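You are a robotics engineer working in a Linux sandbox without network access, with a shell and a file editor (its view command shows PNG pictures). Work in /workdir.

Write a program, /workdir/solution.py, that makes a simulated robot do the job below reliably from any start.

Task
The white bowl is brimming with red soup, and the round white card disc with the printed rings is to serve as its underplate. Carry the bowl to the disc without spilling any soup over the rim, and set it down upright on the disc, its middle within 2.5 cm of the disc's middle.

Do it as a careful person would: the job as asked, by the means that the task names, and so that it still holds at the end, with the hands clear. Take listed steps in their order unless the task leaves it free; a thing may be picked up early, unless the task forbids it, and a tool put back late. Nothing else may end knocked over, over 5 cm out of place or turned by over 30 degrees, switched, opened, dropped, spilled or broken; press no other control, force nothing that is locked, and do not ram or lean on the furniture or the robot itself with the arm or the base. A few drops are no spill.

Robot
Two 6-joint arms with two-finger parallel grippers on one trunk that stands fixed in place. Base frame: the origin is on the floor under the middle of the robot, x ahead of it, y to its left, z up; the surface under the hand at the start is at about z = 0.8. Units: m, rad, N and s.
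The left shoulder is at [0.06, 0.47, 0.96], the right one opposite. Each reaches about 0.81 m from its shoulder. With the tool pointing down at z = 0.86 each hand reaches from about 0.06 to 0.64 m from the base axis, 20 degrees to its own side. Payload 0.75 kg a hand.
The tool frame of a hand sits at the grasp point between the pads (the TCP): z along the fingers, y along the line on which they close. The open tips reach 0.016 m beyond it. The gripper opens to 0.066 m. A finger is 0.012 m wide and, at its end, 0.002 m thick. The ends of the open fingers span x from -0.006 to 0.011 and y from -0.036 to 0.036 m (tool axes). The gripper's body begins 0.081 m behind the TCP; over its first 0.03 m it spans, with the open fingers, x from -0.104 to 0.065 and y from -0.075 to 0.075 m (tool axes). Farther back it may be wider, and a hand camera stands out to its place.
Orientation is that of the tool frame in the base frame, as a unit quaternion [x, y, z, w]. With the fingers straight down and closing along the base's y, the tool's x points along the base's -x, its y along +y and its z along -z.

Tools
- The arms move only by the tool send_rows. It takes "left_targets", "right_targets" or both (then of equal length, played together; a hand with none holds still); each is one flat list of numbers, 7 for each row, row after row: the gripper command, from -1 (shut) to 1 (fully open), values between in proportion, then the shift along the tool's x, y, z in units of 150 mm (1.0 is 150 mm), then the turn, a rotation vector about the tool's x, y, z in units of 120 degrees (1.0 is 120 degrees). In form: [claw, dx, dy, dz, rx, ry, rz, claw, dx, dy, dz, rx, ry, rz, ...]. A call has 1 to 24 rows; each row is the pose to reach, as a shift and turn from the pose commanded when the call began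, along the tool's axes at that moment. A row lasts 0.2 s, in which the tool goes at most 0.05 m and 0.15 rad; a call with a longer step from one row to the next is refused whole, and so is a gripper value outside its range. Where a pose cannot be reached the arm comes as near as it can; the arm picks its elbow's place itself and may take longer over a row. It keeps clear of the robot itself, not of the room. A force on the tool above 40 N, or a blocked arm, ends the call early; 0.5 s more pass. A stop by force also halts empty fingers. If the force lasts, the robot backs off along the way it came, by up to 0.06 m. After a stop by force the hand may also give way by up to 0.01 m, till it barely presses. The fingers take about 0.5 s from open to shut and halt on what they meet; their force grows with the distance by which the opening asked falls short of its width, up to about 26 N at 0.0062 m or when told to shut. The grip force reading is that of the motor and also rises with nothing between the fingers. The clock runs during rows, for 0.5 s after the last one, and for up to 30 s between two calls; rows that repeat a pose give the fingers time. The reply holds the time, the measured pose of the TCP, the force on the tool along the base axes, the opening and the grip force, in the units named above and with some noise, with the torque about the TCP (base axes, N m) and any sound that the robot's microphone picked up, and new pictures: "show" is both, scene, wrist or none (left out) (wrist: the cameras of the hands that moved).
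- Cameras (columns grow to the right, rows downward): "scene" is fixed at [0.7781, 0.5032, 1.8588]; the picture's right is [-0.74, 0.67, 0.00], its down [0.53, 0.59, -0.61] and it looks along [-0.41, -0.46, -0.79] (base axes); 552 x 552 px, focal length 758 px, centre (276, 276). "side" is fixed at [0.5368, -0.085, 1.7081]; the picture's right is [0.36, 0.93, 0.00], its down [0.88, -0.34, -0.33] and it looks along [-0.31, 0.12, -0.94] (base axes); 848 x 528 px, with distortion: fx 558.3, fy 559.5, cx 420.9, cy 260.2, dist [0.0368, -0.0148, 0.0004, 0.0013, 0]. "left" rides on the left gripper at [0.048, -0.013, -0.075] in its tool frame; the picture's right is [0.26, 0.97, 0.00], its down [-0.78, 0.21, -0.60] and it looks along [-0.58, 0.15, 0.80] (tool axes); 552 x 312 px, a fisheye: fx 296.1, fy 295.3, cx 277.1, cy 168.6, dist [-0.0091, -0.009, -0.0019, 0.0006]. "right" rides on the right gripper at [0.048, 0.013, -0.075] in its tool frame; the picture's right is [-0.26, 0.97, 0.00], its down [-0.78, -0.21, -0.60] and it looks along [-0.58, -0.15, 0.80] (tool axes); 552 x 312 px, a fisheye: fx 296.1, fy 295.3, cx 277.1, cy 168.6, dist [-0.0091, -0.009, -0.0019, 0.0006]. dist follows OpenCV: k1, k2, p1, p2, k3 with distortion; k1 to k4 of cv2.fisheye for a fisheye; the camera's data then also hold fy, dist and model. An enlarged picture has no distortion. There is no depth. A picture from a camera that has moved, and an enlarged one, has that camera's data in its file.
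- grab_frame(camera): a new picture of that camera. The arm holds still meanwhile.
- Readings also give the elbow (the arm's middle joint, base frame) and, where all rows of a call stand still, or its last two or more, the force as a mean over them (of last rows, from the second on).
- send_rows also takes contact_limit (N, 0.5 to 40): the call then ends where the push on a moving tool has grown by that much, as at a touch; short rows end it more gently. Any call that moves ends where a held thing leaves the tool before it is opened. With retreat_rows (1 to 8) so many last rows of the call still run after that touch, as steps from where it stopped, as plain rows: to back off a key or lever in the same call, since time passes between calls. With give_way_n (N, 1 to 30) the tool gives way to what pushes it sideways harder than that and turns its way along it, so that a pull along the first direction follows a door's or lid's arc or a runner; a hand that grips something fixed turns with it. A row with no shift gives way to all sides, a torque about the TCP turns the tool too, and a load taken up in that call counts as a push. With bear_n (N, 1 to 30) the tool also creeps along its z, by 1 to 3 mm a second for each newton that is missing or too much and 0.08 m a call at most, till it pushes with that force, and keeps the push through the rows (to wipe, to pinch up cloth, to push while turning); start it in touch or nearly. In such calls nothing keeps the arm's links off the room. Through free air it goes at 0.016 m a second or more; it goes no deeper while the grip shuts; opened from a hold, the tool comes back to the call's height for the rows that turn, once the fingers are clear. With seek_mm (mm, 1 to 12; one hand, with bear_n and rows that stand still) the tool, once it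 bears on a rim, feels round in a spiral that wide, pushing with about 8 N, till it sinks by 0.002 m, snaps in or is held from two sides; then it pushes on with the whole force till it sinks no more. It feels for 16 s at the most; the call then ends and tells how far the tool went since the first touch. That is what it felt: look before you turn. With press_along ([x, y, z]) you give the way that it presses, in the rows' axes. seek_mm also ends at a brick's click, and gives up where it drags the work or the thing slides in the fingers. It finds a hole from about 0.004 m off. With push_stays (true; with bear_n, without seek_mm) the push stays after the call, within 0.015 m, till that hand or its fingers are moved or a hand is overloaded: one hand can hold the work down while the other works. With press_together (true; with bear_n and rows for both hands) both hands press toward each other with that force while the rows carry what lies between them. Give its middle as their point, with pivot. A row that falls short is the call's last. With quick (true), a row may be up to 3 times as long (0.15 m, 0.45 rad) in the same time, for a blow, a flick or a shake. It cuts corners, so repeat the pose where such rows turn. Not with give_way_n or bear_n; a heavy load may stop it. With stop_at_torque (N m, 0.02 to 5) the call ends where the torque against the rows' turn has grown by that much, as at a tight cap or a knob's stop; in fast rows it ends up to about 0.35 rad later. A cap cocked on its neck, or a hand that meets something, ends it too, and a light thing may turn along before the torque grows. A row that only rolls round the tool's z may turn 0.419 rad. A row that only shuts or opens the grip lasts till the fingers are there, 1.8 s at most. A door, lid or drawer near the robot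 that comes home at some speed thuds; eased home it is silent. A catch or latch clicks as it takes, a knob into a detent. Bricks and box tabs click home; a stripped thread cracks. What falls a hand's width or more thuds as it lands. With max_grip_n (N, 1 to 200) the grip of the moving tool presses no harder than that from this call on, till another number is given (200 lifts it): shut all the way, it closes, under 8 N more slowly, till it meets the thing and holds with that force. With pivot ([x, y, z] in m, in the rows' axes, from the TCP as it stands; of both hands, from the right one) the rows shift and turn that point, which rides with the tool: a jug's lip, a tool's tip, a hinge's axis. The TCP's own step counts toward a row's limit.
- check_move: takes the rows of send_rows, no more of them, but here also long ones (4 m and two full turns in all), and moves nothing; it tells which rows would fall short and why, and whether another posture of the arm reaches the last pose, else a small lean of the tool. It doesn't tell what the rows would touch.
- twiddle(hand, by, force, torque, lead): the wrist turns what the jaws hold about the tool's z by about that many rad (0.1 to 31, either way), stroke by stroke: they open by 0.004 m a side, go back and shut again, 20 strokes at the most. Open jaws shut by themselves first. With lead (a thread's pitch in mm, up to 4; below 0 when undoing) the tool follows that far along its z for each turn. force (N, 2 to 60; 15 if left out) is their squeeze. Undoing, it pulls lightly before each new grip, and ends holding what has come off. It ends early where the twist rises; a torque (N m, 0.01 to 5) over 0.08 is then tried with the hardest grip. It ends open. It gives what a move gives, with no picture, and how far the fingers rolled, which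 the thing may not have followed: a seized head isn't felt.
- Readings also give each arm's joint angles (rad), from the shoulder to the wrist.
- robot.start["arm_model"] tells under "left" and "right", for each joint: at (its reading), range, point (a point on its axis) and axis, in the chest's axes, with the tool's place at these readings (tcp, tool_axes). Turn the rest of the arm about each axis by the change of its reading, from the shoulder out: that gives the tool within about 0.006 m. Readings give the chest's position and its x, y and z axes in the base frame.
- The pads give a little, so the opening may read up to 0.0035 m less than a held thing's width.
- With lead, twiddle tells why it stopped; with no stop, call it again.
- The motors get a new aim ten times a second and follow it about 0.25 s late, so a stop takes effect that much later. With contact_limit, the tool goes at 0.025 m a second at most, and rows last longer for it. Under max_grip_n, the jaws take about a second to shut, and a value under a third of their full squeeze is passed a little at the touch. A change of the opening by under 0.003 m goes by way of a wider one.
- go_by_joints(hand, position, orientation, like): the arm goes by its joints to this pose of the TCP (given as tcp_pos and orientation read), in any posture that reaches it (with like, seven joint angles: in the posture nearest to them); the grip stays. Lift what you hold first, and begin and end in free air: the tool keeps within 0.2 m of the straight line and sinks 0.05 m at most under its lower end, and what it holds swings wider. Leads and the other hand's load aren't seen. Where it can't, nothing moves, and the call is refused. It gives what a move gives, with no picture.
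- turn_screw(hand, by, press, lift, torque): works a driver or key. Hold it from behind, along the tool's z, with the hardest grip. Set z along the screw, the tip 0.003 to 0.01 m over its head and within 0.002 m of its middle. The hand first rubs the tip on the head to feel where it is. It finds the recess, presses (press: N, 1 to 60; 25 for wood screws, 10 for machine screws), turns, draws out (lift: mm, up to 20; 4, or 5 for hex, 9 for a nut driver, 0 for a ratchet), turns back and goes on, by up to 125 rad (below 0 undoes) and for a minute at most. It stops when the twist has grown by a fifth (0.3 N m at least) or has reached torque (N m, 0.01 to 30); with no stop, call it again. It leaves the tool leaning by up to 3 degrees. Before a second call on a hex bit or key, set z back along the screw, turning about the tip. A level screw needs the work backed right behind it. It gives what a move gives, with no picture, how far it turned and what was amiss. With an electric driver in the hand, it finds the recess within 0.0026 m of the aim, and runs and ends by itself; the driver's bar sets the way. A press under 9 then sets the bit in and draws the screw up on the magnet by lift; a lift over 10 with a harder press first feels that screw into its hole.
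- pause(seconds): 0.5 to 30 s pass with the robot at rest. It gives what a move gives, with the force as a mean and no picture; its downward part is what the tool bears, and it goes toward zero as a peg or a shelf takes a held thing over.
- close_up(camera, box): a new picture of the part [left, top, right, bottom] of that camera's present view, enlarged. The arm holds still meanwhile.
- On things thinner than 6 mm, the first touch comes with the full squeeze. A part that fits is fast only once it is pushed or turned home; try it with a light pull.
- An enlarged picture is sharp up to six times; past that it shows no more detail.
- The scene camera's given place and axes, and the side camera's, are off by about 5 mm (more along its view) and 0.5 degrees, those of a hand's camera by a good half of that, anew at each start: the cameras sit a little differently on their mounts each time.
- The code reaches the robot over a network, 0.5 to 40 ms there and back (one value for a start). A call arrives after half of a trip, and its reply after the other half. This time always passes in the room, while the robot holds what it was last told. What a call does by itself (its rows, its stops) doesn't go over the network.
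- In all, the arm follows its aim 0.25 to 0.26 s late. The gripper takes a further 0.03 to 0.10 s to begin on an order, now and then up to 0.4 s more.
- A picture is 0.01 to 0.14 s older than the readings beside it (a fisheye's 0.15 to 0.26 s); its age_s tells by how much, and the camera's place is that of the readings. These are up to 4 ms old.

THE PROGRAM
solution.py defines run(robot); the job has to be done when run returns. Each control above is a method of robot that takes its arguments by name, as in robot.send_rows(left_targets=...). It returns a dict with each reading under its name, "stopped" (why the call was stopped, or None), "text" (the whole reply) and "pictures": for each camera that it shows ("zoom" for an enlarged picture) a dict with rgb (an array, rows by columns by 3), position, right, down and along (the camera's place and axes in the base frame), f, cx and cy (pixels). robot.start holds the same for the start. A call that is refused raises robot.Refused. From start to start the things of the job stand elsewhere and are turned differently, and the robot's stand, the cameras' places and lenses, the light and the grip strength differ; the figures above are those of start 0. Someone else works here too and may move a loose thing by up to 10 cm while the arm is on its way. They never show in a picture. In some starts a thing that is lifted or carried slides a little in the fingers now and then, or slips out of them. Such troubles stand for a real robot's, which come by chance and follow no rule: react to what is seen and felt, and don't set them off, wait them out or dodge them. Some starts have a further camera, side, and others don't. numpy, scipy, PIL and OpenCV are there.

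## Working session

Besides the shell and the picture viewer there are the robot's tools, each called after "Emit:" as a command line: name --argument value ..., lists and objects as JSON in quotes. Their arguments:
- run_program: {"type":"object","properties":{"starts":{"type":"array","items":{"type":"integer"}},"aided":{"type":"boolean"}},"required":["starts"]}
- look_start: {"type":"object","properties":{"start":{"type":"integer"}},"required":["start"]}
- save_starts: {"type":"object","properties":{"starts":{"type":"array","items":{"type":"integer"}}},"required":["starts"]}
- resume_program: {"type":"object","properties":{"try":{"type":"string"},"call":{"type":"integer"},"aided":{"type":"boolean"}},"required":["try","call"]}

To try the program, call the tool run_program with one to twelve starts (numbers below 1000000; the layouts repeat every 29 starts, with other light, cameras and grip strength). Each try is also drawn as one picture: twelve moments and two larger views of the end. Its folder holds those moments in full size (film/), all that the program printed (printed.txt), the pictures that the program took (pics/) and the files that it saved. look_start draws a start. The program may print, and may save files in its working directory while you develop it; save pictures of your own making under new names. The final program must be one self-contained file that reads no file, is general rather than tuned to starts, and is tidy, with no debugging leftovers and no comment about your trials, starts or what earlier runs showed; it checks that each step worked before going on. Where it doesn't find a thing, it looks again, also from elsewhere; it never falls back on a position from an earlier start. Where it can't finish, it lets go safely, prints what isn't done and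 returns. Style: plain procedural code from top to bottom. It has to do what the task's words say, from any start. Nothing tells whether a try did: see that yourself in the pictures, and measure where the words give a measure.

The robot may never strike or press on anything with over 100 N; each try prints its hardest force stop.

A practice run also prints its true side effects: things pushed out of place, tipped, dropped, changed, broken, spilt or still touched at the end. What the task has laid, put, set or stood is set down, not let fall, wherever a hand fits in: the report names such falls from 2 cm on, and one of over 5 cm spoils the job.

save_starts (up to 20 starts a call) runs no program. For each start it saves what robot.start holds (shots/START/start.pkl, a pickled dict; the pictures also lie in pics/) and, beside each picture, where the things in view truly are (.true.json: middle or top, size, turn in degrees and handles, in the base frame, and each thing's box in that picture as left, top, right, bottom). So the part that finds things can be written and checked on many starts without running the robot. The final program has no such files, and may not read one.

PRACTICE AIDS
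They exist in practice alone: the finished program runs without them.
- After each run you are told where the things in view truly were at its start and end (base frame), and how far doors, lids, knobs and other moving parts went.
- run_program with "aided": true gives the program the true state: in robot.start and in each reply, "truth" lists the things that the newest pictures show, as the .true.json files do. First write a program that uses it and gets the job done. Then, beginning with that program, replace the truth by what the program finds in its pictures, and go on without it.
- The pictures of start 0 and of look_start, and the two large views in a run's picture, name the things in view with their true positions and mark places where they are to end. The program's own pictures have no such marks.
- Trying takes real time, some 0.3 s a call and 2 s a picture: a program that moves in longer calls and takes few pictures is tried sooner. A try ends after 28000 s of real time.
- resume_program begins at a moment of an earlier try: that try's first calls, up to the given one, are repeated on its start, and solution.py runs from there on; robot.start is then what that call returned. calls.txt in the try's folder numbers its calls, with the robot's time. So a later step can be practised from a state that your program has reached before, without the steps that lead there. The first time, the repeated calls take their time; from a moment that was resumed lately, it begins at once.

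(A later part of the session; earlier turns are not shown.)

View /workdir/v/m_scene.png

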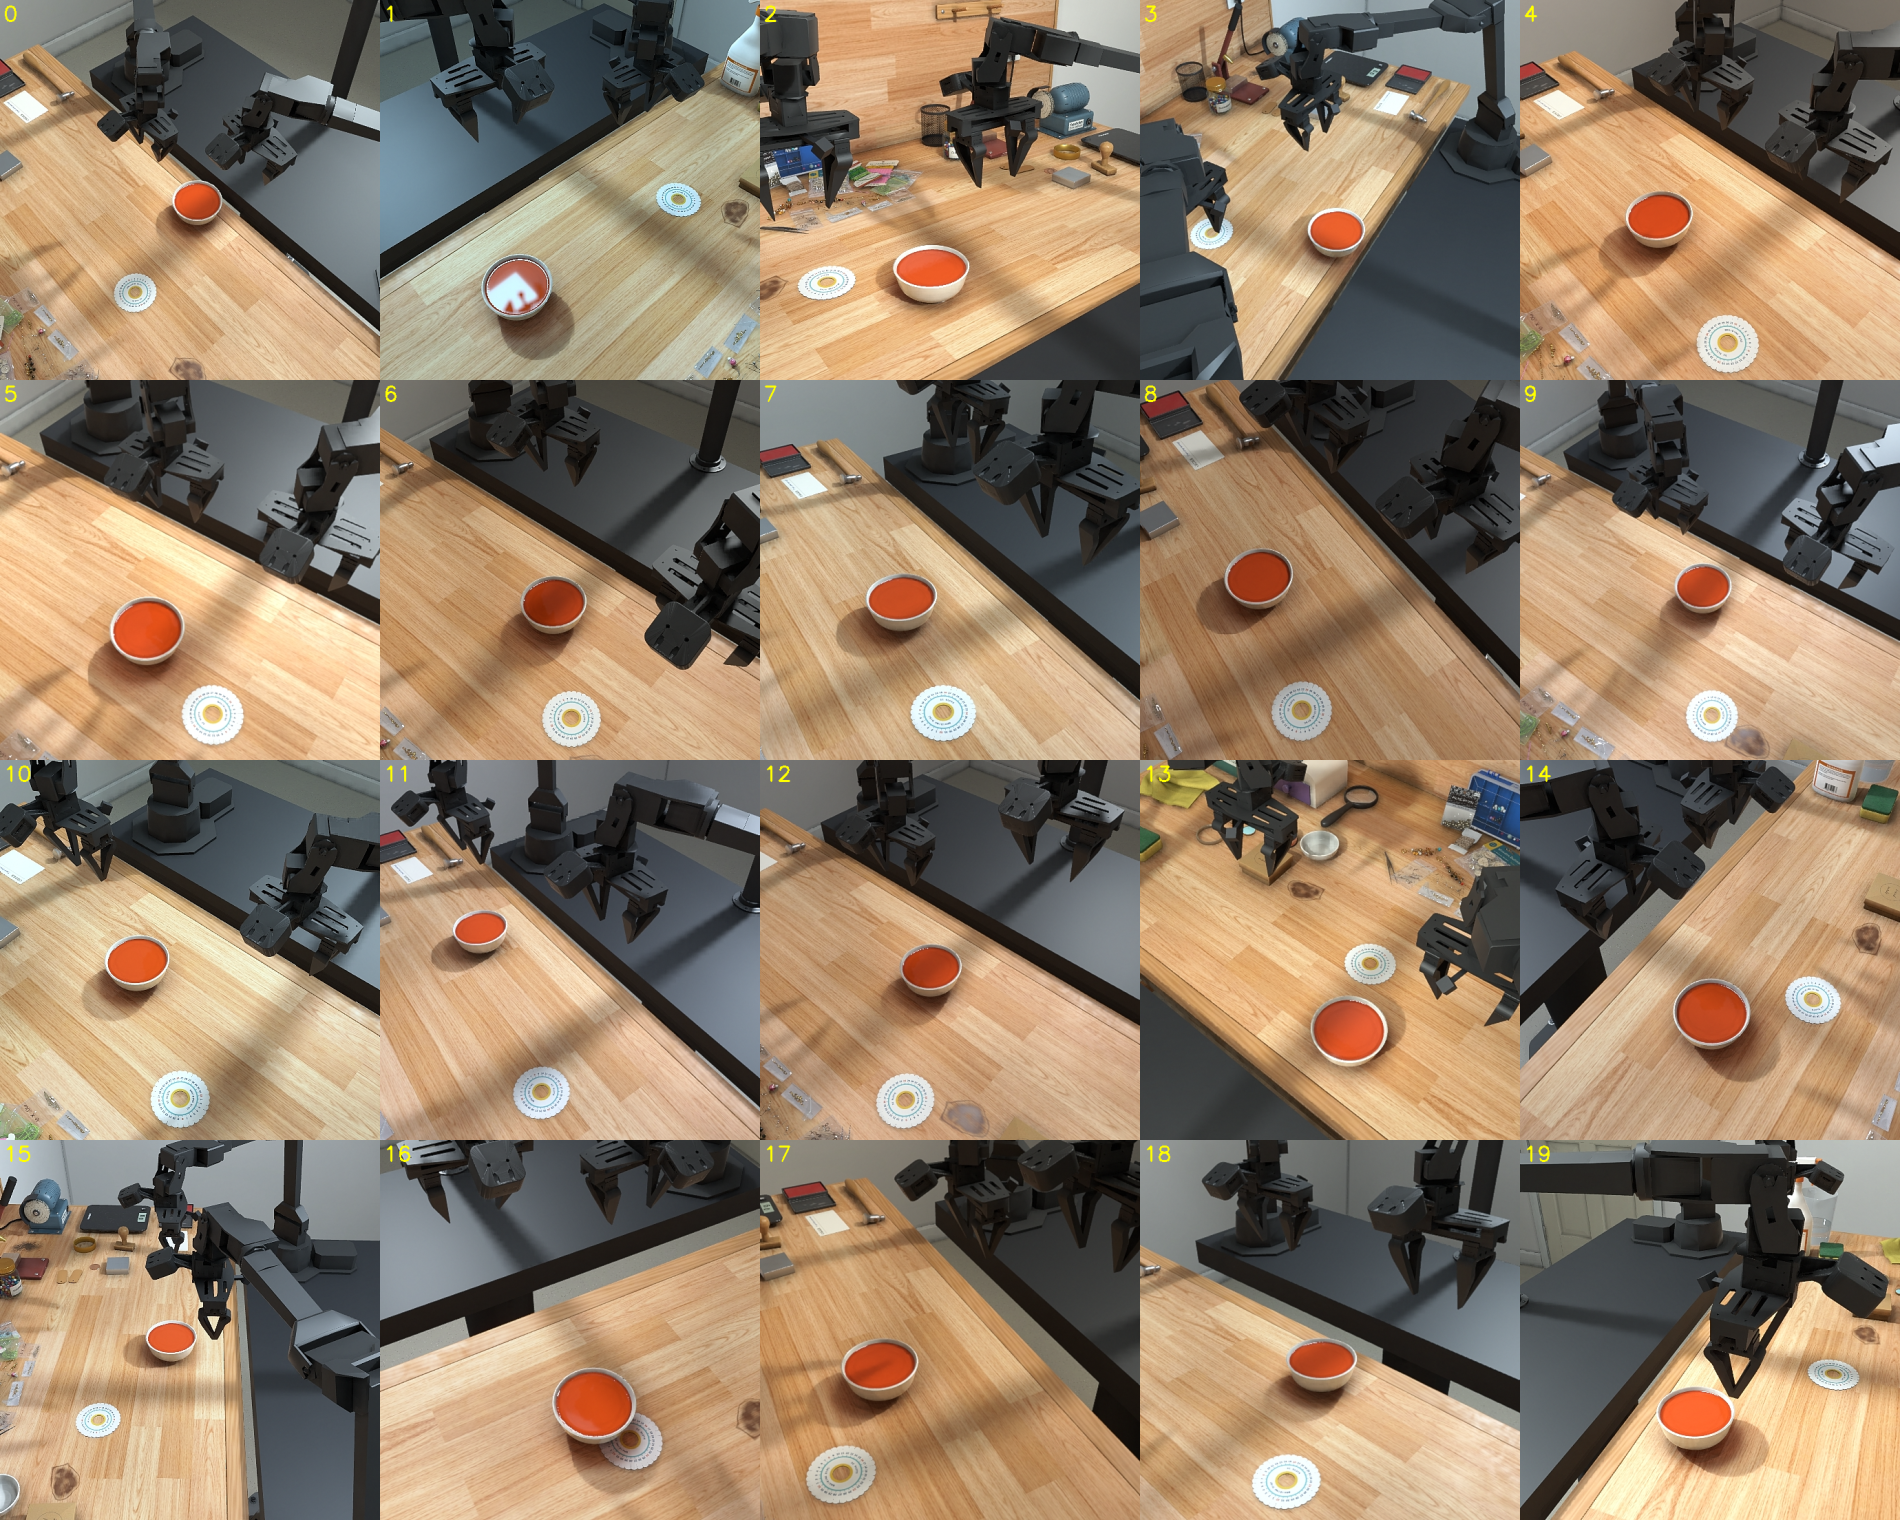

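View /workdir/v/m_side.png

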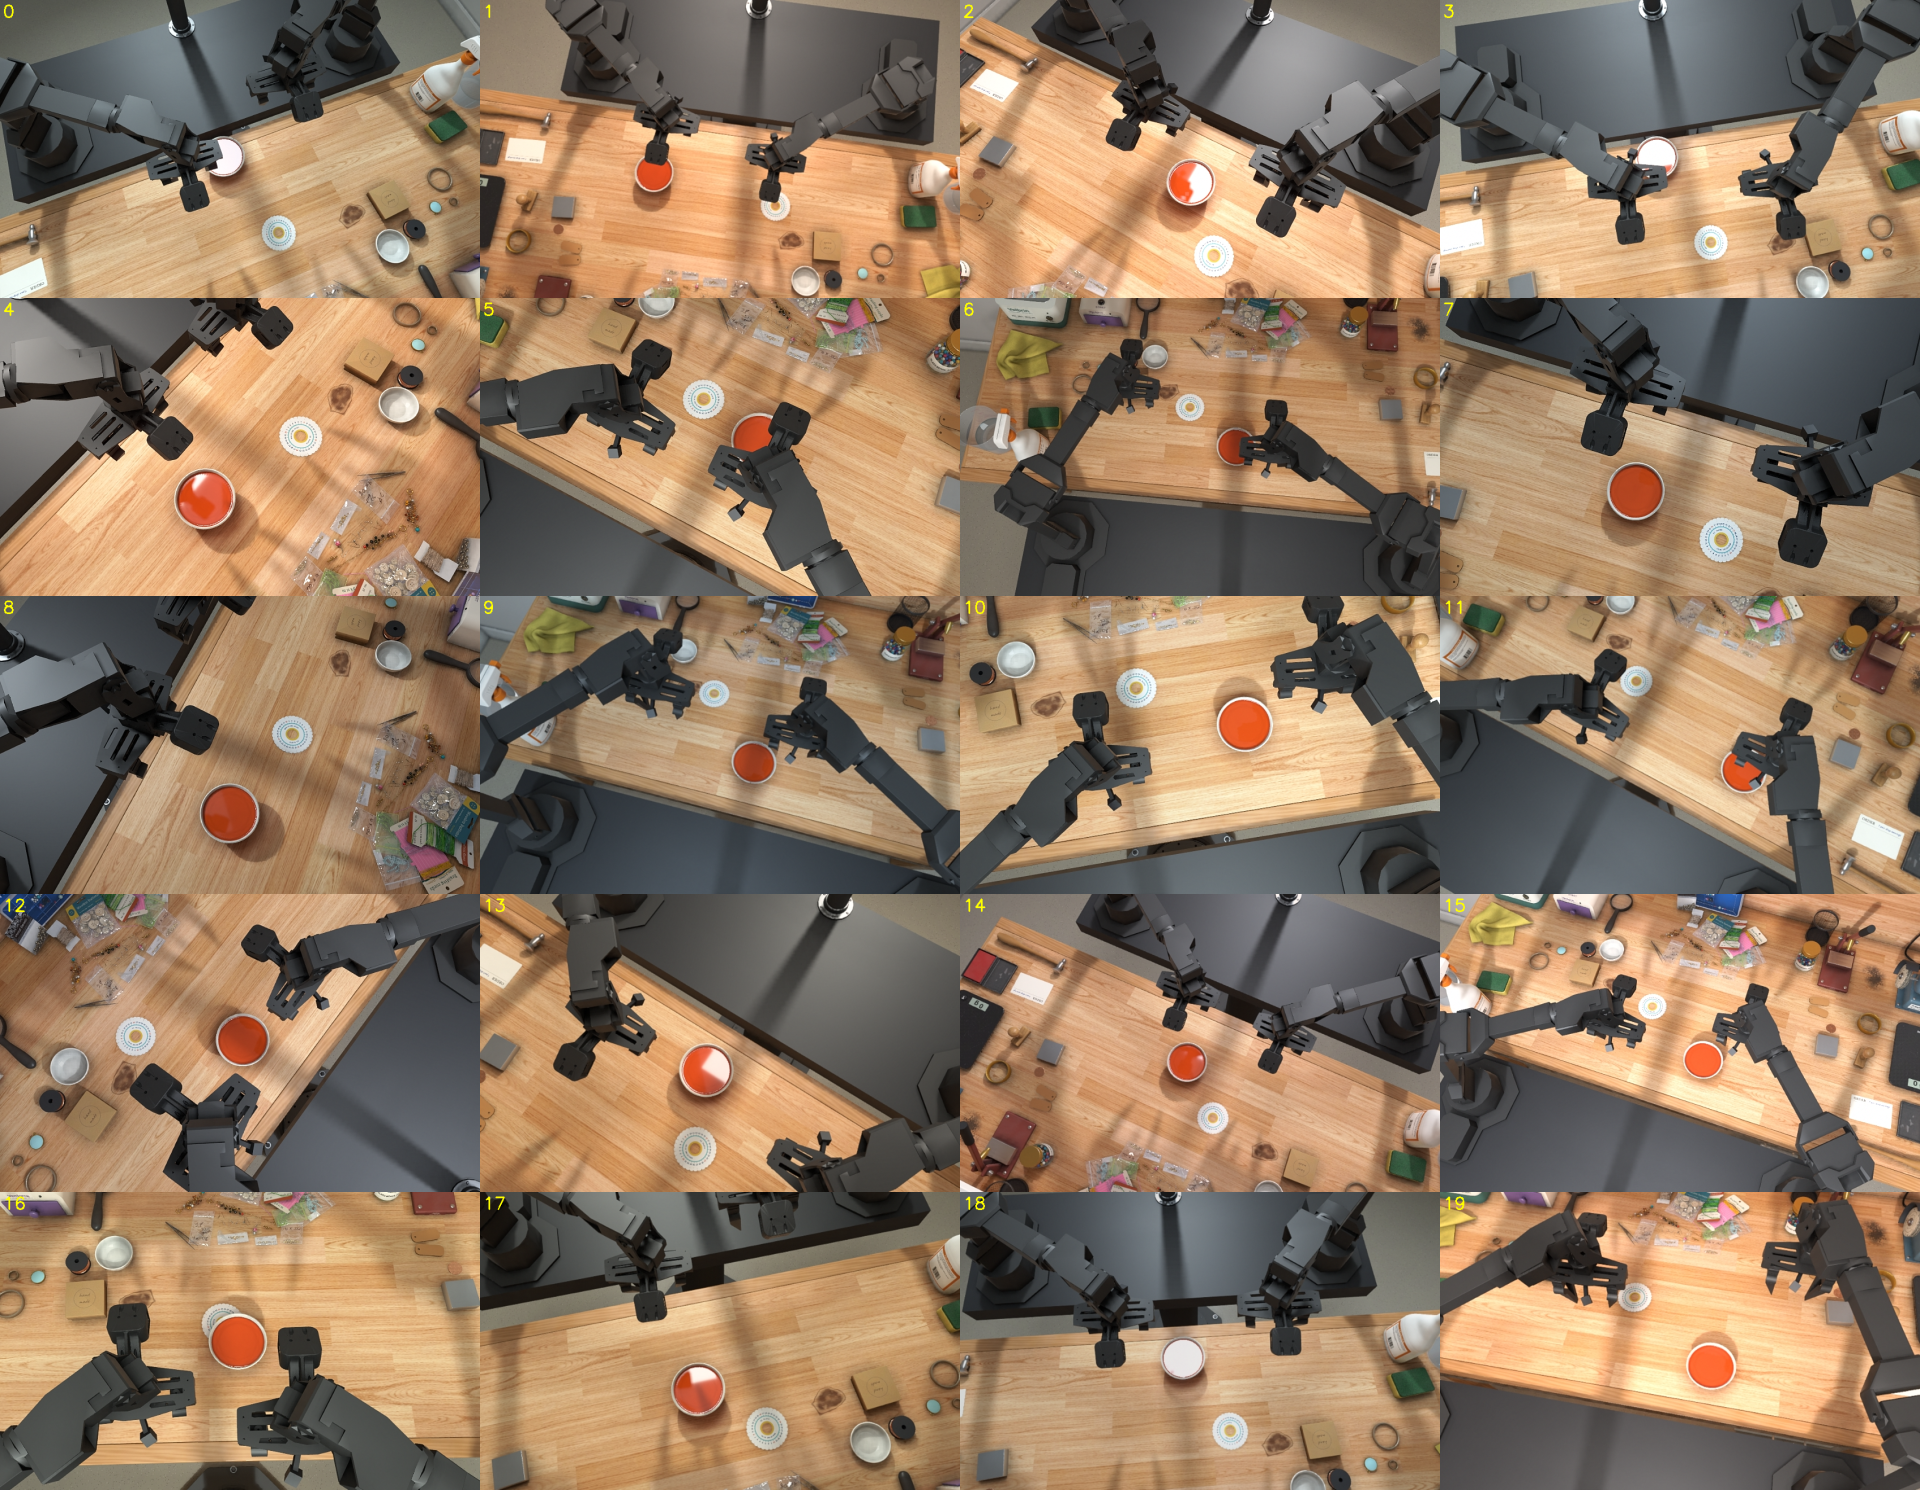

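```bash
cd /workdir; cat > solution.py <<'E'
import numpy as np, cv2
def run(robot):
    print([k for k in dir(robot) if not k.startswith('_')])
    print(robot.start.get('truth'))
    r=robot.close_up(camera='scene',box=[240,320,330,410] if False else [175,335,315,475])
    print(r['text']); print({k:v for k,v in r['pictures']['zoom'].items() if k!='rgb'}, r['pictures']['zoom']['rgb'].shape)
    r=robot.close_up(camera='scene',box=[40,350,150,460])
    r=robot.close_up(camera='side',box=[350,260,480,390])
    print({k:v for k,v in r['pictures']['zoom'].items() if k!='rgb'}, r['pictures']['zoom']['rgb'].shape)
    r=robot.close_up(camera='right',box=[150,0,400,250])
    print({k:v for k,v in r['pictures']['zoom'].items() if k!='rgb'}, r['pictures']['zoom']['rgb'].shape)
    r=robot.grab_frame(camera='right')
    print(r.keys())
E
```

```text
(no output)
```

Emit:
run_program --starts '[2]' --aided true

```text
start 2: the program ran to its end; ended at 0 s after 5 calls; force stops 0; side effects: none; picture: runs/003_start2/film.png
truly, at the start (base frame, m): bead bowl middle [0.386, 0.08, 0.826], turned 91.0 degrees; braiding disc middle [0.507, 0.208, 0.801], turned 88.0 degrees; gift box lid middle [0.545, 0.405, 0.824], turned -86.0 degrees; gift box middle [0.545, 0.405, 0.815], turned -86.0 degrees; dip dish middle [0.655, 0.35, 0.815], turned -90.0 degrees; copper wire reel middle [0.64, 0.435, 0.81], turned -90.0 degrees; crimp bead packet middle [0.695, 0.004, 0.802], turned -90.0 degrees; eye pin middle [0.694, -0.059, 0.801], turned -90.0 degrees; crimp tube packet middle [0.703, 0.082, 0.804], turned -90.0 degrees; eye pin bag middle [0.718, -0.058, 0.801], turned -90.0 degrees; tweezers middle [0.712, 0.207, 0.803], turned -90.0 degrees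; drop earring middle [0.72, 0.029, 0.806], turned -90.0 degrees; tweezer leg middle [0.723, 0.209, 0.803], turned to -0.0 degrees (shut 0.0, open 8.0); spray bottle middle [0.305, 0.675, 0.935], turned 180.0 degrees; toggle bar middle [0.731, -0.001, 0.802], turned -90.0 degrees; eye pin bag zip middle [0.738, -0.06, 0.801], turned to -0.0 degrees (shut 0.0, open 80.0)
truly, at the end (base frame, m): bead bowl middle [0.386, 0.08, 0.826], turned 91.0 degrees; braiding disc middle [0.507, 0.208, 0.801], turned 88.0 degrees; gift box lid middle [0.545, 0.405, 0.824], turned -86.0 degrees; gift box middle [0.545, 0.405, 0.815], turned -86.0 degrees; dip dish middle [0.655, 0.35, 0.815], turned -90.0 degrees; copper wire reel middle [0.64, 0.435, 0.81], turned -90.0 degrees; crimp bead packet middle [0.695, 0.004, 0.802], turned -90.0 degrees; eye pin middle [0.694, -0.059, 0.801], turned -90.0 degrees; crimp tube packet middle [0.703, 0.082, 0.804], turned -90.0 degrees; eye pin bag middle [0.718, -0.058, 0.801], turned -90.0 degrees; tweezers middle [0.712, 0.207, 0.803], turned -90.0 degrees; drop earring middle [0.72, 0.029, 0.806], turned -90.0 degrees; tweezer leg middle [0.723, 0.209, 0.803], turned to -0.0 degrees (shut 0.0, open 8.0); spray bottle middle [0.305, 0.675, 0.935], turned 180.0 degrees; toggle bar middle [0.731, -0.001, 0.802], turned -90.0 degrees; eye pin bag zip middle [0.738, -0.06, 0.801], turned to -0.0 degrees (shut 0.0, open 80.0)
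truly, parts that move: tweezer leg turns from 0 (shut) to 8 (open) degrees: -0 at the start, -0 to -0 on the way, -0 at the end; eye pin bag zip turns from 0 (shut) to 80 (open) degrees: -0 at the start, -0 to -0 on the way, -0 at the end
8, 0.83]}, {'name': 'copper wire reel', 'centre': [0.64, 0.435, 0.81], 'size': [0.05, 0.05, 0.02], 'yaw': -90.0, 'tilt': 0, 'foot_top_z': [0.8, 0.82]}, {'name': 'crimp bead packet', 'centre': [0.695, 0.004, 0.802], 'size': [0.052, 0.026, 0.004], 'yaw': -90.0, 'tilt': 0, 'foot_top_z': [0.8, 0.804]}, {'name': 'eye pin', 'centre': [0.694, -0.059, 0.801], 'size': [0.034, 0.008, 0.001], 'yaw': -90.0, 'tilt': 0, 'foot_top_z': [0.8, 0.802]}, {'name': 'crimp tube packet', 'centre': [0.703, 0.082, 0.804], 'size': [0.074, 0.037, 0.009], 'yaw': -90.0, 'tilt': 0, 'foot_top_z': [0.8, 0.809]}, {'name': 'eye pin bag', 'centre': [0.718, -0.058, 0.801], 'size': [0.058, 0.063, 0.002], 'yaw': -90.0, 'tilt': 0, 'foot_top_z': [0.8, 0.802]}, {'name': 'tweezers', 'centre': [0.712, 0.207, 0.803], 'size': [0.071, 0.074, 0.006], 'yaw': -90.0, 'tilt': 0, 'foot_top_z': [0.8, 0.806]}, {'name': 'drop earring', 'centre': [0.72, 0.029, 0.806], 'size': [0.011, 0.015, 0.011], 'yaw': -90.0, 'tilt': 0, 'foot_top_z': [0.8, 0.811]}, {'name': 'tweezer leg', 'centre': [0.723, 0.209, 0.803], 'moves': 'turns', 'axis': [0.0, 0.0, -1.0], 'pivot': [0.74, 0.233, 0.804], 'now': -0.0, 'shut_open': [0.0, 8.0]}, {'name': 'spray bottle', 'centre': [0.305, 0.675, 0.935], 'size': [0.111, 0.058, 0.27], 'yaw': 180.0, 'tilt': 0, 'foot_top_z': [0.8, 1.07]}, {'name': 'toggle bar', 'centre': [0.731, -0.001, 0.802], 'size': [0.026, 0.014, 0.005], 'yaw': -90.0, 'tilt': 0, 'foot_top_z': [0.799, 0.804]}, {'name': 'eye pin bag zip', 'centre': [0.738, -0.06, 0.801], 'moves': 'turns', 'axis': [0.0, -1.0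, 0.0], 'pivot': [0.729, -0.059, 0.802], 'now': -0.0, 'shut_open': [0.0, 80.0]}]
3.94 times; it has an f, cx and cy of its own
{'position': array([-0.1894,  0.4558,  1.313 ]), 'right': array([-0.5847, -0.8112,  0.    ]), 'down': array([-0.356 ,  0.2566, -0.8986]), 'along': array([ 0.7289, -0.5254, -0.4389]), 'f': 2983.4, 'cx': 398.2, 'cy': -232.6, 'age_s': 0.047} (552, 552, 3)
{'position': array([0.6117, 0.2252, 1.6346]), 'right': array([-0.475,  0.88 ,  0.   ]), 'down': array([ 0.8001,  0.4318, -0.4165]), 'along': array([-0.3665, -0.1978, -0.9092]), 'f': 2425.1, 'cx': 448.1, 'cy': 0.5, 'age_s': 0.024} (527, 848, 3)
{'position': array([ 0.3062, -0.002 ,  1.0746]), 'right': array([ 0.2548,  0.967 , -0.013 ]), 'down': array([ 0.7803, -0.1977,  0.5933]), 'along': array([ 0.5712, -0.1612, -0.8049]), 'f': 534.4, 'cx': 281.3, 'cy': 381.9, 'age_s': 0.204} (552, 552, 3)
dict_keys(['stopped', 'text', 'taken', 'truth', 'pictures'])
```

```bash
cd /workdir; ls -R runs/003_start2 | head -50; head -c 1500 runs/003_start2/printed.txt; cat runs/003_start2/calls.txt
```

```text
runs/003_start2:
calls.txt
film
film.png
pics
printed.txt
solution.py

runs/003_start2/film:
00_0s.png
01_0s.png
02_0s.png
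03_0s.png
04_0s.png
05_0s.png
06_0s.png
07_0s.png
08_0s.png
09_0s.png
10_0s.png
11_0s.png

runs/003_start2/pics:
000_left.json
000_left.png
000_right.json
000_right.png
000_scene.json
000_scene.png
000_side.json
000_side.png
001_zoom.json
001_zoom.png
002_zoom.json
002_zoom.png
003_zoom.json
003_zoom.png
004_zoom.json
004_zoom.png
005_right.json
005_right.png
['Refused', 'start']
[{'name': 'bead bowl', 'centre': [0.386, 0.08, 0.826], 'size': [0.12, 0.117, 0.051], 'yaw': 91.0, 'tilt': 0, 'foot_top_z': [0.8, 0.851]}, {'name': 'braiding disc', 'centre': [0.507, 0.208, 0.801], 'size': [0.093, 0.093, 0.002], 'yaw': 88.0, 'tilt': 0, 'foot_top_z': [0.8, 0.802]}, {'name': 'gift box lid', 'centre': [0.545, 0.405, 0.824], 'size': [0.082, 0.082, 0.015], 'yaw': -86.0, 'tilt': 0, 'foot_top_z': [0.816, 0.831]}, {'name': 'gift box', 'centre': [0.545, 0.405, 0.815], 'size': [0.076, 0.076, 0.03], 'yaw': -86.0, 'tilt': 0, 'foot_top_z': [0.8, 0.83]}, {'name': 'dip dish', 'centre': [0.655, 0.35, 0.815], 'size': [0.085, 0.083, 0.03], 'yaw': -90.0, 'tilt': 0, 'foot_top_z': [0.8, 0.83]}, {'name': 'copper wire reel', 'centre': [0.64, 0.435, 0.81], 'size': [0.05, 0.05, 0.02], 'yaw': -90.0, 'tilt': 0, 'foot_top_z': [0.8, 0.82]}, {'name': 'crimp bead packet', 'centre': [0.695, 0.004, 0.802], 'size': [0.052, 0.026, 0.004], 'yaw': -90.0, 'tilt': 0, 'foot_top_z': [0.8, 0.804]}, {'name': 'eye pin', 'centre': [0.694, -0.059, 0.801], 'size': [0.034, 0.008, 0.001], 'yaw': -90.0, 'tilt': 0, 'foot_top_z': [0.8, 0.802]}, {'name': 'crimp tube packet', 'centre': [0.703, 0.082, 0.804], 'size': [0.074, 0.037, 0.009], 'yaw': -90.0, 'tilt': 0, 'foot_top_z': [0.8, 0.809]}, {'name': 'eye pin bag', 'centre': [0.718, -0.058, 0.801], 'size': [0.058, 0.063, 0.002], 'yaw': -90.0, 'tilt': 0, 'foot_top_z': [0.8, 0.802]},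 {'name': 'tweezers', 'centre': [0.712, 0.207, 0.803], 'size':1 0.0 s close_up
2 0.1 s close_up
3 0.1 s close_up
4 0.1 s close_up
5 0.1 s grab_frame
```

View /workdir/runs/003_start2/pics/001_zoom.png

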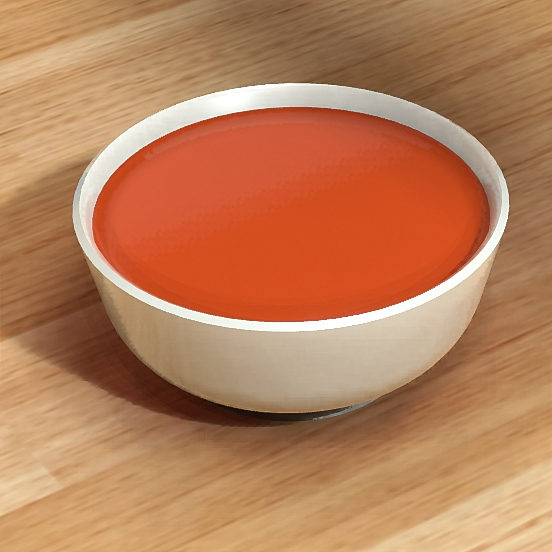

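View /workdir/runs/003_start2/pics/003_zoom.png

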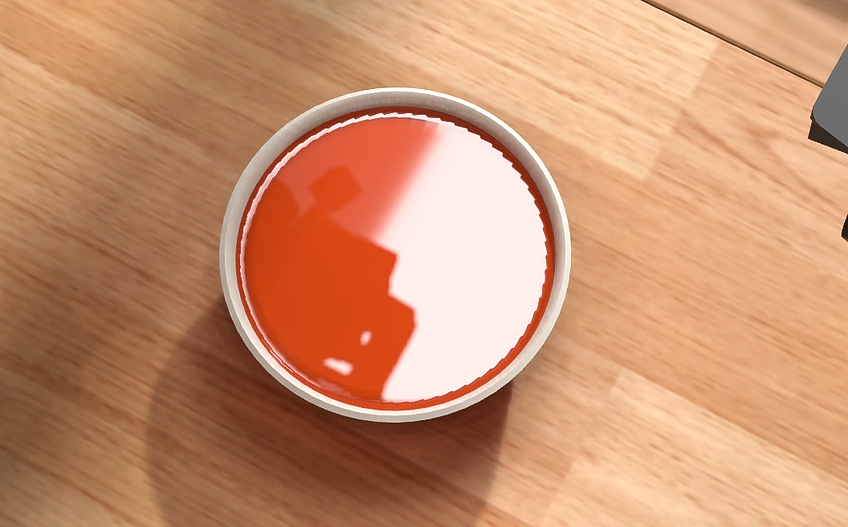

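View /workdir/runs/003_start2/pics/002_zoom.png

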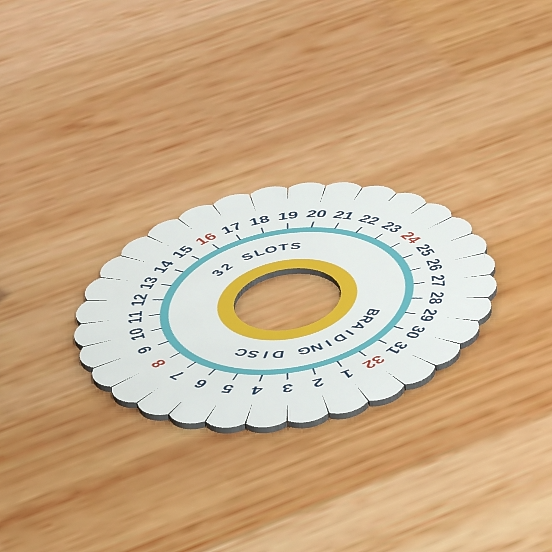

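View /workdir/runs/003_start2/film.png

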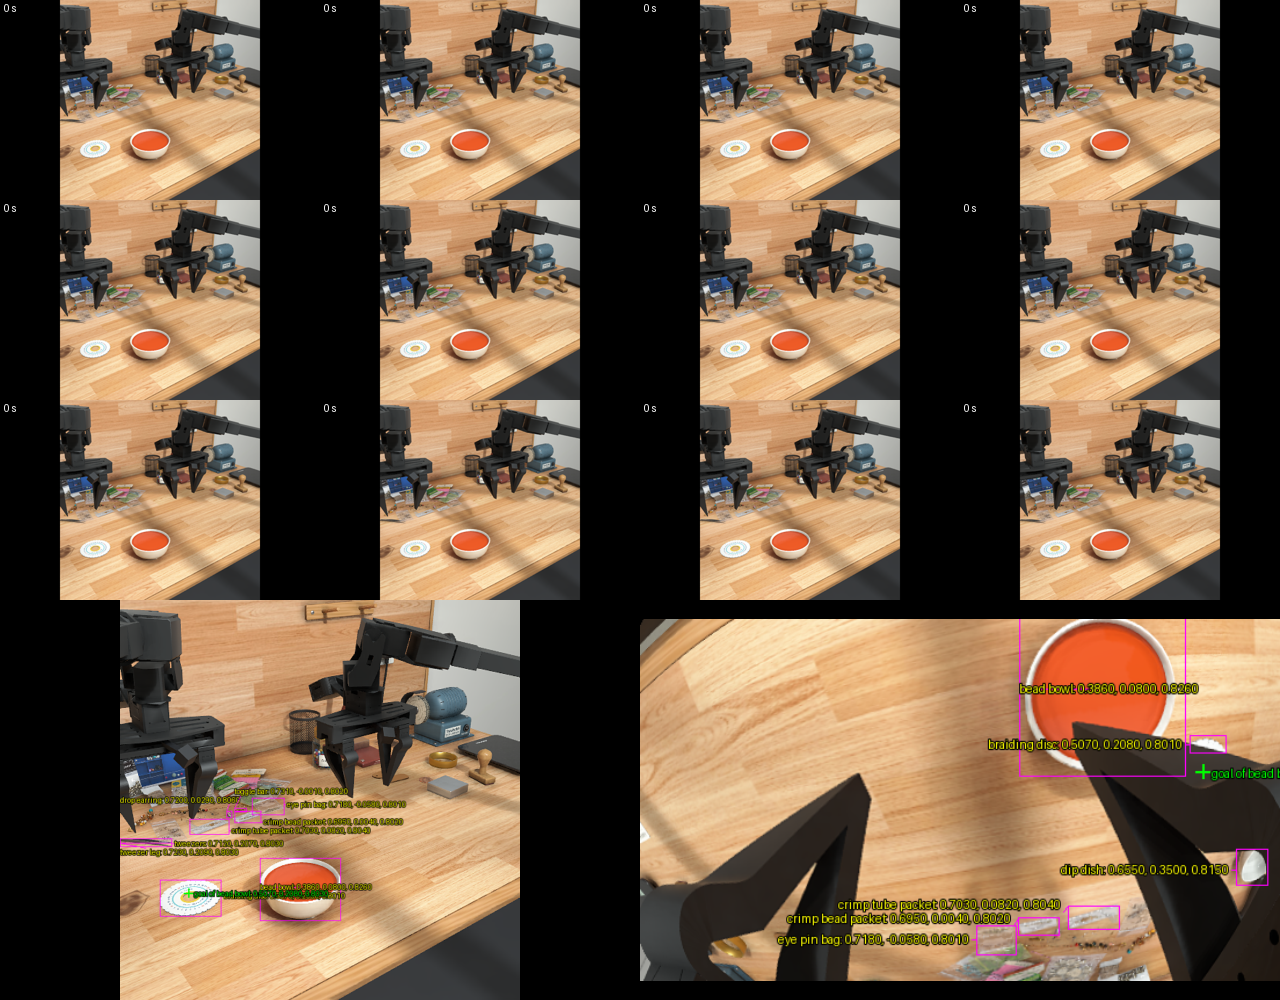

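```bash
cd /workdir; cat > prof.py <<'E'
import json,numpy as np,cv2
from scipy.optimize import least_squares
c=json.load(open('runs/003_start2/pics/001_zoom.json'));im=cv2.imread('runs/003_start2/pics/001_zoom.png')
def proj(c,P):
    d=P-np.array(c['position']);z=d@np.array(c['along'])
    return np.stack([c['cx']+c['f']*(d@np.array(c['right']))/z,c['cy']+c['f']*(d@np.array(c['down']))/z],-1)
a=np.linspace(0,2*np.pi,721)
def circ(x,y,z,r): return np.stack([x+r*np.cos(a),y+r*np.sin(a),z+0*a],-1)
# rim outer extremes: left 73, right 509.5, top 83, bottom 331
def res(p):
    u=proj(c,circ(p[0],p[1],.851,p[2]));return [u[:,0].min()-73,u[:,0].max()-509.5,u[:,1].min()-83,u[:,1].max()-331]
s=least_squares(res,[.386,.08,.06]);print(s.x,s.fun)
x,y,R=s.x
big=cv2.resize(im,None,fx=3,fy=3,interpolation=cv2.INTER_CUBIC)
def draw(z,r,col):
    u=proj(c,circ(x,y,z,r))*3
    for q in u[::4]: cv2.circle(big,(int(q[0]),int(q[1])),1,col,-1)
draw(.851,R,(255,0,0));draw(.851,R-.0028,(255,0,0))
def res2(p):
    u=proj(c,circ(x,y,p[0],p[1]));return [u[:,0].min()-92.5,u[:,0].max()-490,u[:,1].min()-107]
s=least_squares(res2,[.845,.055]);print('soup',s.x,s.fun);draw(*s.x,(0,255,0))
for dz,dr in [(.01,.002),(.02,.0052),(.03,.0105),(.04,.020),(.045,.028),(.051,.029)]: draw(.851-dz,R-dr,(255,0,255))
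cv2.imwrite('v/prof.png',big[150:1400,100:1600])
E
python3 prof.py
python3 - <<'E'
import pickle,json,glob,numpy as np
for s in range(29):
    th={}
    for f in glob.glob(f'/workdir/shots/{s}/pics/*.true.json'):
        for t in json.load(open(f))['things']: th[t['name']]=t
    b=np.array(th['bead bowl']['centre'][:2]);c=np.array(th['braiding disc']['centre'][:2])
    L=np.array([.06,.47]);R=np.array([.06,-.47]);n=np.linalg.norm
    print(s,'L %.3f %.3f  R %.3f %.3f  best %.3f  dist %.3f'%(n(b-L),n(c-L),n(b-R),n(c-R),min(max(n(b-L),n(c-L)),max(n(b-R),n(c-R))),n(b-c)))
E
```

```text
[0.37785258 0.08267551 0.05922673] [ 0.14696343 -0.14765014 -0.27667926  0.2426554 ]
soup [0.84595103 0.05413766] [ 0.37048957  0.36581416 -0.01469111]
0 L 0.540 0.628  R 0.489 0.685  best 0.628  dist 0.257
1 L 0.799 0.508  R 0.406 0.721  best 0.721  dist 0.393
2 L 0.508 0.518  R 0.639 0.812  best 0.518  dist 0.176
3 L 0.563 0.616  R 0.458 0.695  best 0.616  dist 0.279
4 L 0.718 0.587  R 0.535 0.754  best 0.718  dist 0.250
5 L 0.662 0.577  R 0.571 0.716  best 0.662  dist 0.162
6 L 0.551 0.533  R 0.575 0.777  best 0.551  dist 0.203
7 L 0.652 0.526  R 0.521 0.710  best 0.652  dist 0.208
8 L 0.739 0.596  R 0.499 0.701  best 0.701  dist 0.237
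9 L 0.541 0.569  R 0.557 0.805  best 0.569  dist 0.259
10 L 0.788 0.685  R 0.437 0.680  best 0.680  dist 0.260
11 L 0.821 0.553  R 0.357 0.694  best 0.694  dist 0.397
12 L 0.554 0.616  R 0.584 0.821  best 0.616  dist 0.252
13 L 0.573 0.607  R 0.507 0.655  best 0.607  dist 0.169
14 L 0.667 0.648  R 0.564 0.744  best 0.667  dist 0.180
15 L 0.662 0.580  R 0.467 0.724  best 0.662  dist 0.259
16 L 0.652 0.668  R 0.618 0.679  best 0.668  dist 0.063
17 L 0.723 0.710  R 0.596 0.767  best 0.723  dist 0.174
18 L 0.543 0.602  R 0.575 0.780  best 0.602  dist 0.225
19 L 0.722 0.622  R 0.374 0.670  best 0.670  dist 0.297
20 L 0.820 0.604  R 0.342 0.673  best 0.673  dist 0.368
21 L 0.656 0.690  R 0.573 0.825  best 0.690  dist 0.253
22 L 0.716 0.643  R 0.560 0.715  best 0.715  dist 0.170
23 L 0.804 0.649  R 0.538 0.714  best 0.714  dist 0.239
24 L 0.581 0.571  R 0.622 0.804  best 0.581  dist 0.182
25 L 0.686 0.553  R 0.443 0.712  best 0.686  dist 0.278
26 L 0.690 0.490  R 0.376 0.746  best 0.690  dist 0.377
27 L 0.672 0.600  R 0.426 0.666  best 0.666  dist 0.241
28 L 0.664 0.575  R 0.560 0.723  best 0.664  dist 0.178
```

View /workdir/v/prof.png

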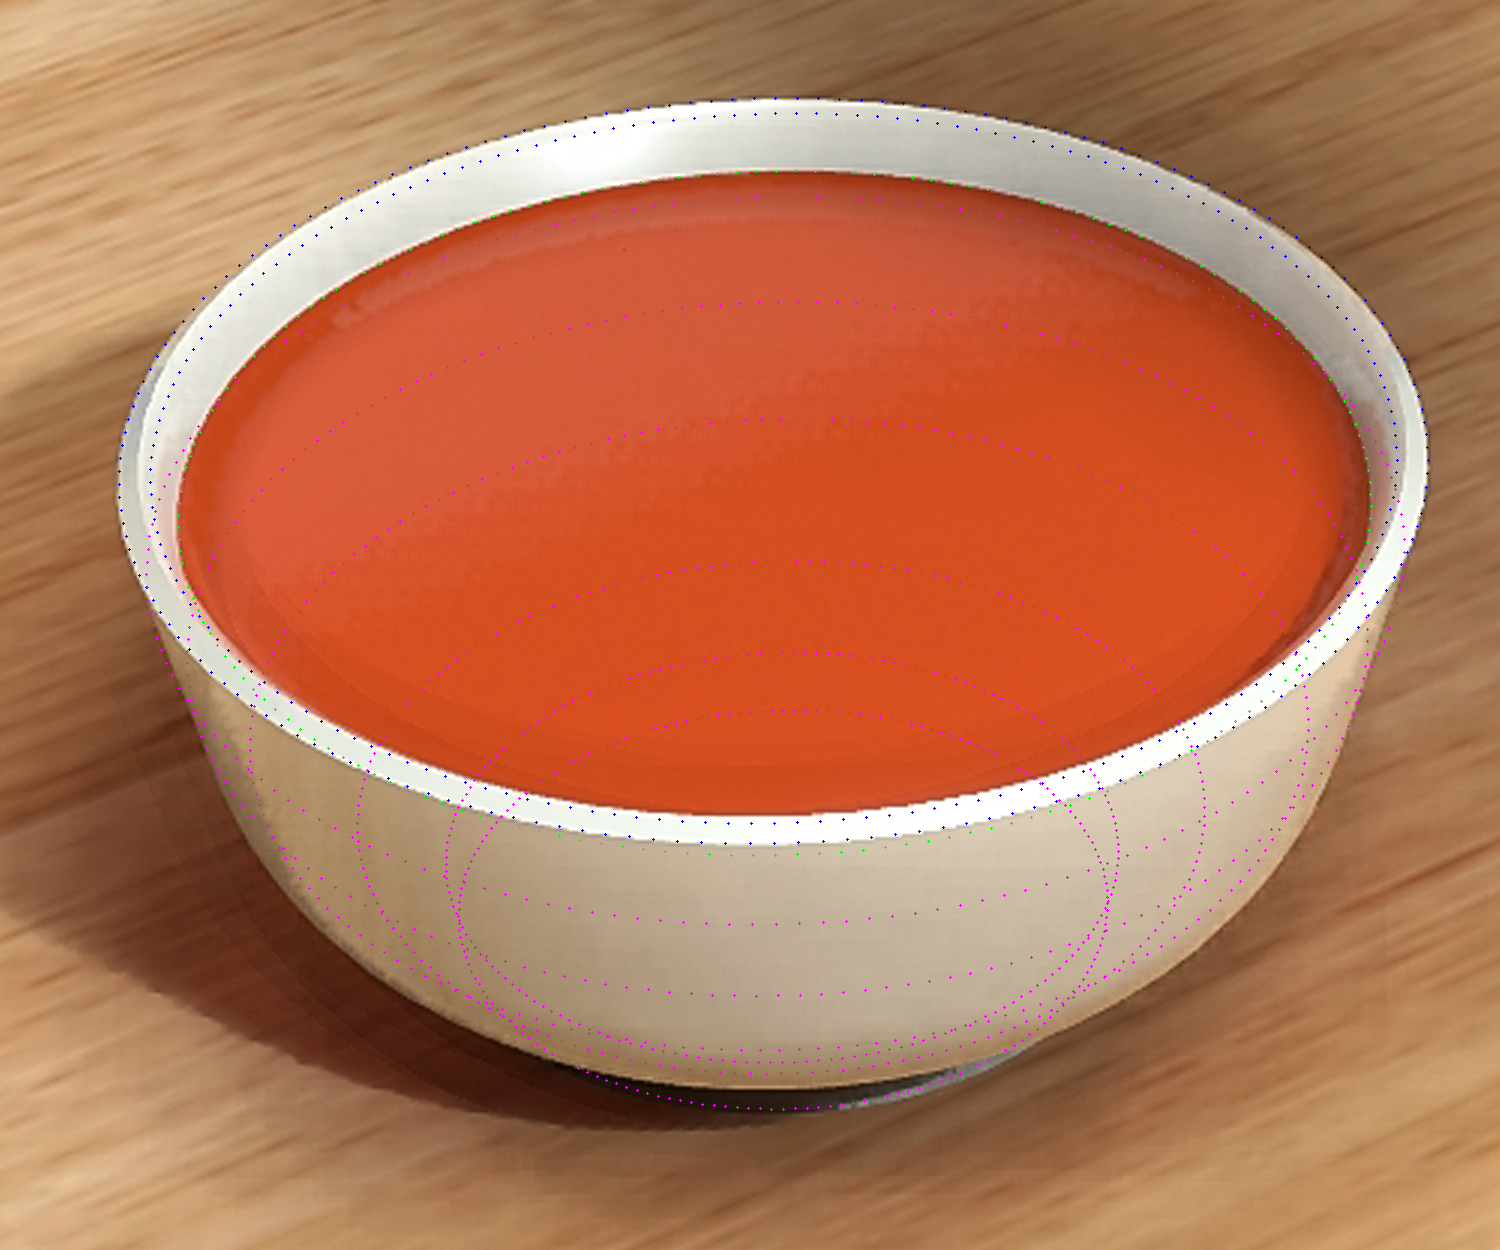

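```bash
cd /workdir; cat > lib.py <<'E'
import numpy as np, cv2, pickle
from scipy.spatial.transform import Rotation as Rot
np.set_printoptions(precision=4,suppress=True,linewidth=160)
UP=np.array([0,0,1.])
def unit(v): return np.asarray(v,float)/np.linalg.norm(v)
def pose(r,h): return np.array(r[h+'_tcp_pos']),Rot.from_quat(r[h+'_orientation']).as_matrix()
def rv(v): return Rot.from_rotvec(v).as_matrix()
def lg(R): return Rot.from_matrix(R).as_rotvec()
def init(robot):
    S=dict(robot=robot,r=robot.start,cmd={h:pose(robot.start,h) for h in('left','right')},grip={'left':1.,'right':1.},log=[])
    return S
def send(S,h,poses,grips=None,**kw):
    p0,R0=S['cmd'][h];rows=[]
    for i,(p,R) in enumerate(poses):
        g=S['grip'][h] if grips is None else grips[i]
        rows+=[float(g)]+list(R0.T@(p-p0)/.15)+list(lg(R0.T@R)/np.radians(120))
    r=S['robot'].send_rows(**{h+'_targets':[float(x) for x in rows]},**kw)
    S['r']=r;S['cmd'][h]=poses[-1];S['grip'][h]=g
    if r['stopped']: print('STOPPED',r['stopped'],r['text']);S['cmd'][h]=pose(r,h)
    return r
def move(S,h,p,R,v=.12,w=.4,nmin=3,show='none',hold=0,**kw):
    p0,R0=S['cmd'][h];dr=lg(R@R0.T)
    n=max(nmin,int(np.ceil(max(np.linalg.norm(p-p0)/v,np.linalg.norm(dr)/w)/.2)))
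    k=int(np.ceil(n/(24-hold)));m=int(np.ceil(n/k))
    for j in range(k):
        s=(j+(1-np.cos(np.pi*np.arange(1,m+1)/m))/2)/k
        ps=[(p0+t*(p-p0),rv(t*dr)@R0) for t in s]
        r=send(S,h,ps+ps[-1:]*hold,show=show if j==k-1 else 'none',**kw)
        if r['stopped']: break
    return r
def settle(S,h,p,R,n=2,**kw):
    for i in range(n):
        pm,Rm=pose(S['r'],h);pc,Rc=S['cmd'][h]
        move(S,h,pc+(p-pm),R@Rm.T@Rc,**kw)
def grip(S,h,g,n=4,show='none',**kw):
    g0=S['grip'][h]
    return send(S,h,[S['cmd'][h]]*n,grips=np.linspace(g0,g,n+1)[1:],show=show,**kw)
def thing(r,name):
    return next((t for t in r.get('truth',[]) if t['name']==name),None)
def rep(S,h,tag):
    r=S['r'];pm,Rm=pose(r,h);pc,Rc=S['cmd'][h];b=thing(r,'bead bowl')
    print('%-8s t%.1f'%(tag,r['clock']),'p',pm,'lag mm',np.round((pm-pc)*1e3,1),'deg',np.round(np.degrees(lg(Rm@Rc.T)),1),'F',r[h+'_contact_force'],'T',r[h+'_ft_torque'],'op',r[h+'_opening'],r[h+'_finger_force'],b and (b['centre'],b['tilt'],b['yaw'],b['foot_top_z']))
    S['log'].append((tag,{k:v for k,v in r.items() if k!='text'},S['cmd'][h]))
def save(S): pickle.dump(S['log'],open('log.pkl','wb'))
def grasp_frame(out,flare,lean,sign):
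    """out: horizontal unit vector from the bowl's middle to the grasp; sign=+1: tool y points into the bowl"""
    z=-np.cos(flare)*UP-np.sin(flare)*out
    y=sign*(-np.cos(flare)*out+np.sin(flare)*UP)
    R=np.stack([np.cross(y,z),y,z],1)
    return R@rv([0,-lean,0])
E
cat > e1.py <<'E'
def run(robot):
    S=init(robot);h='left'
    b=np.array(thing(robot.start,'bead bowl')['centre']);b[2]=.851
    sh=np.array([.06,.47,b[2]])
    out=unit(sh-b)
    R=grasp_frame(out,np.radians(15),0,-1)
    rim=b+out*.0585
    p=rim+R[:,2]*(.022-.016)
    move(S,'right',np.array([.3,-.3,1.05]),S['cmd']['right'][1])
    move(S,h,p+UP*.10,R,show='both');rep(S,h,'hi')
    print(S['r']['left_joint angles'])
    settle(S,h,p+UP*.10,R,show='wrist');rep(S,h,'hi')
    pc,Rc=S['cmd'][h]
    move(S,h,pc-UP*.06,Rc,v=.05,show='wrist');rep(S,h,'mid')
    settle(S,h,p+UP*.04,R,n=1,show='both');rep(S,h,'mid')
    pc,Rc=S['cmd'][h]
    move(S,h,pc-UP*.04,Rc,v=.03,show='both');rep(S,h,'low')
    grip(S,h,-.5,n=5,show='both');rep(S,h,'half')
    grip(S,h,-1,n=10,show='both');rep(S,h,'shut')
    grip(S,h,-1,n=3,show='both');rep(S,h,'shut')
    for i in range(10):
        pc,Rc=S['cmd'][h]
        move(S,h,pc+UP*.003,Rc,show='both');rep(S,h,'lift%d'%i)
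    save(S)
E
cat lib.py e1.py > solution.py
```

```text
(no output)
```

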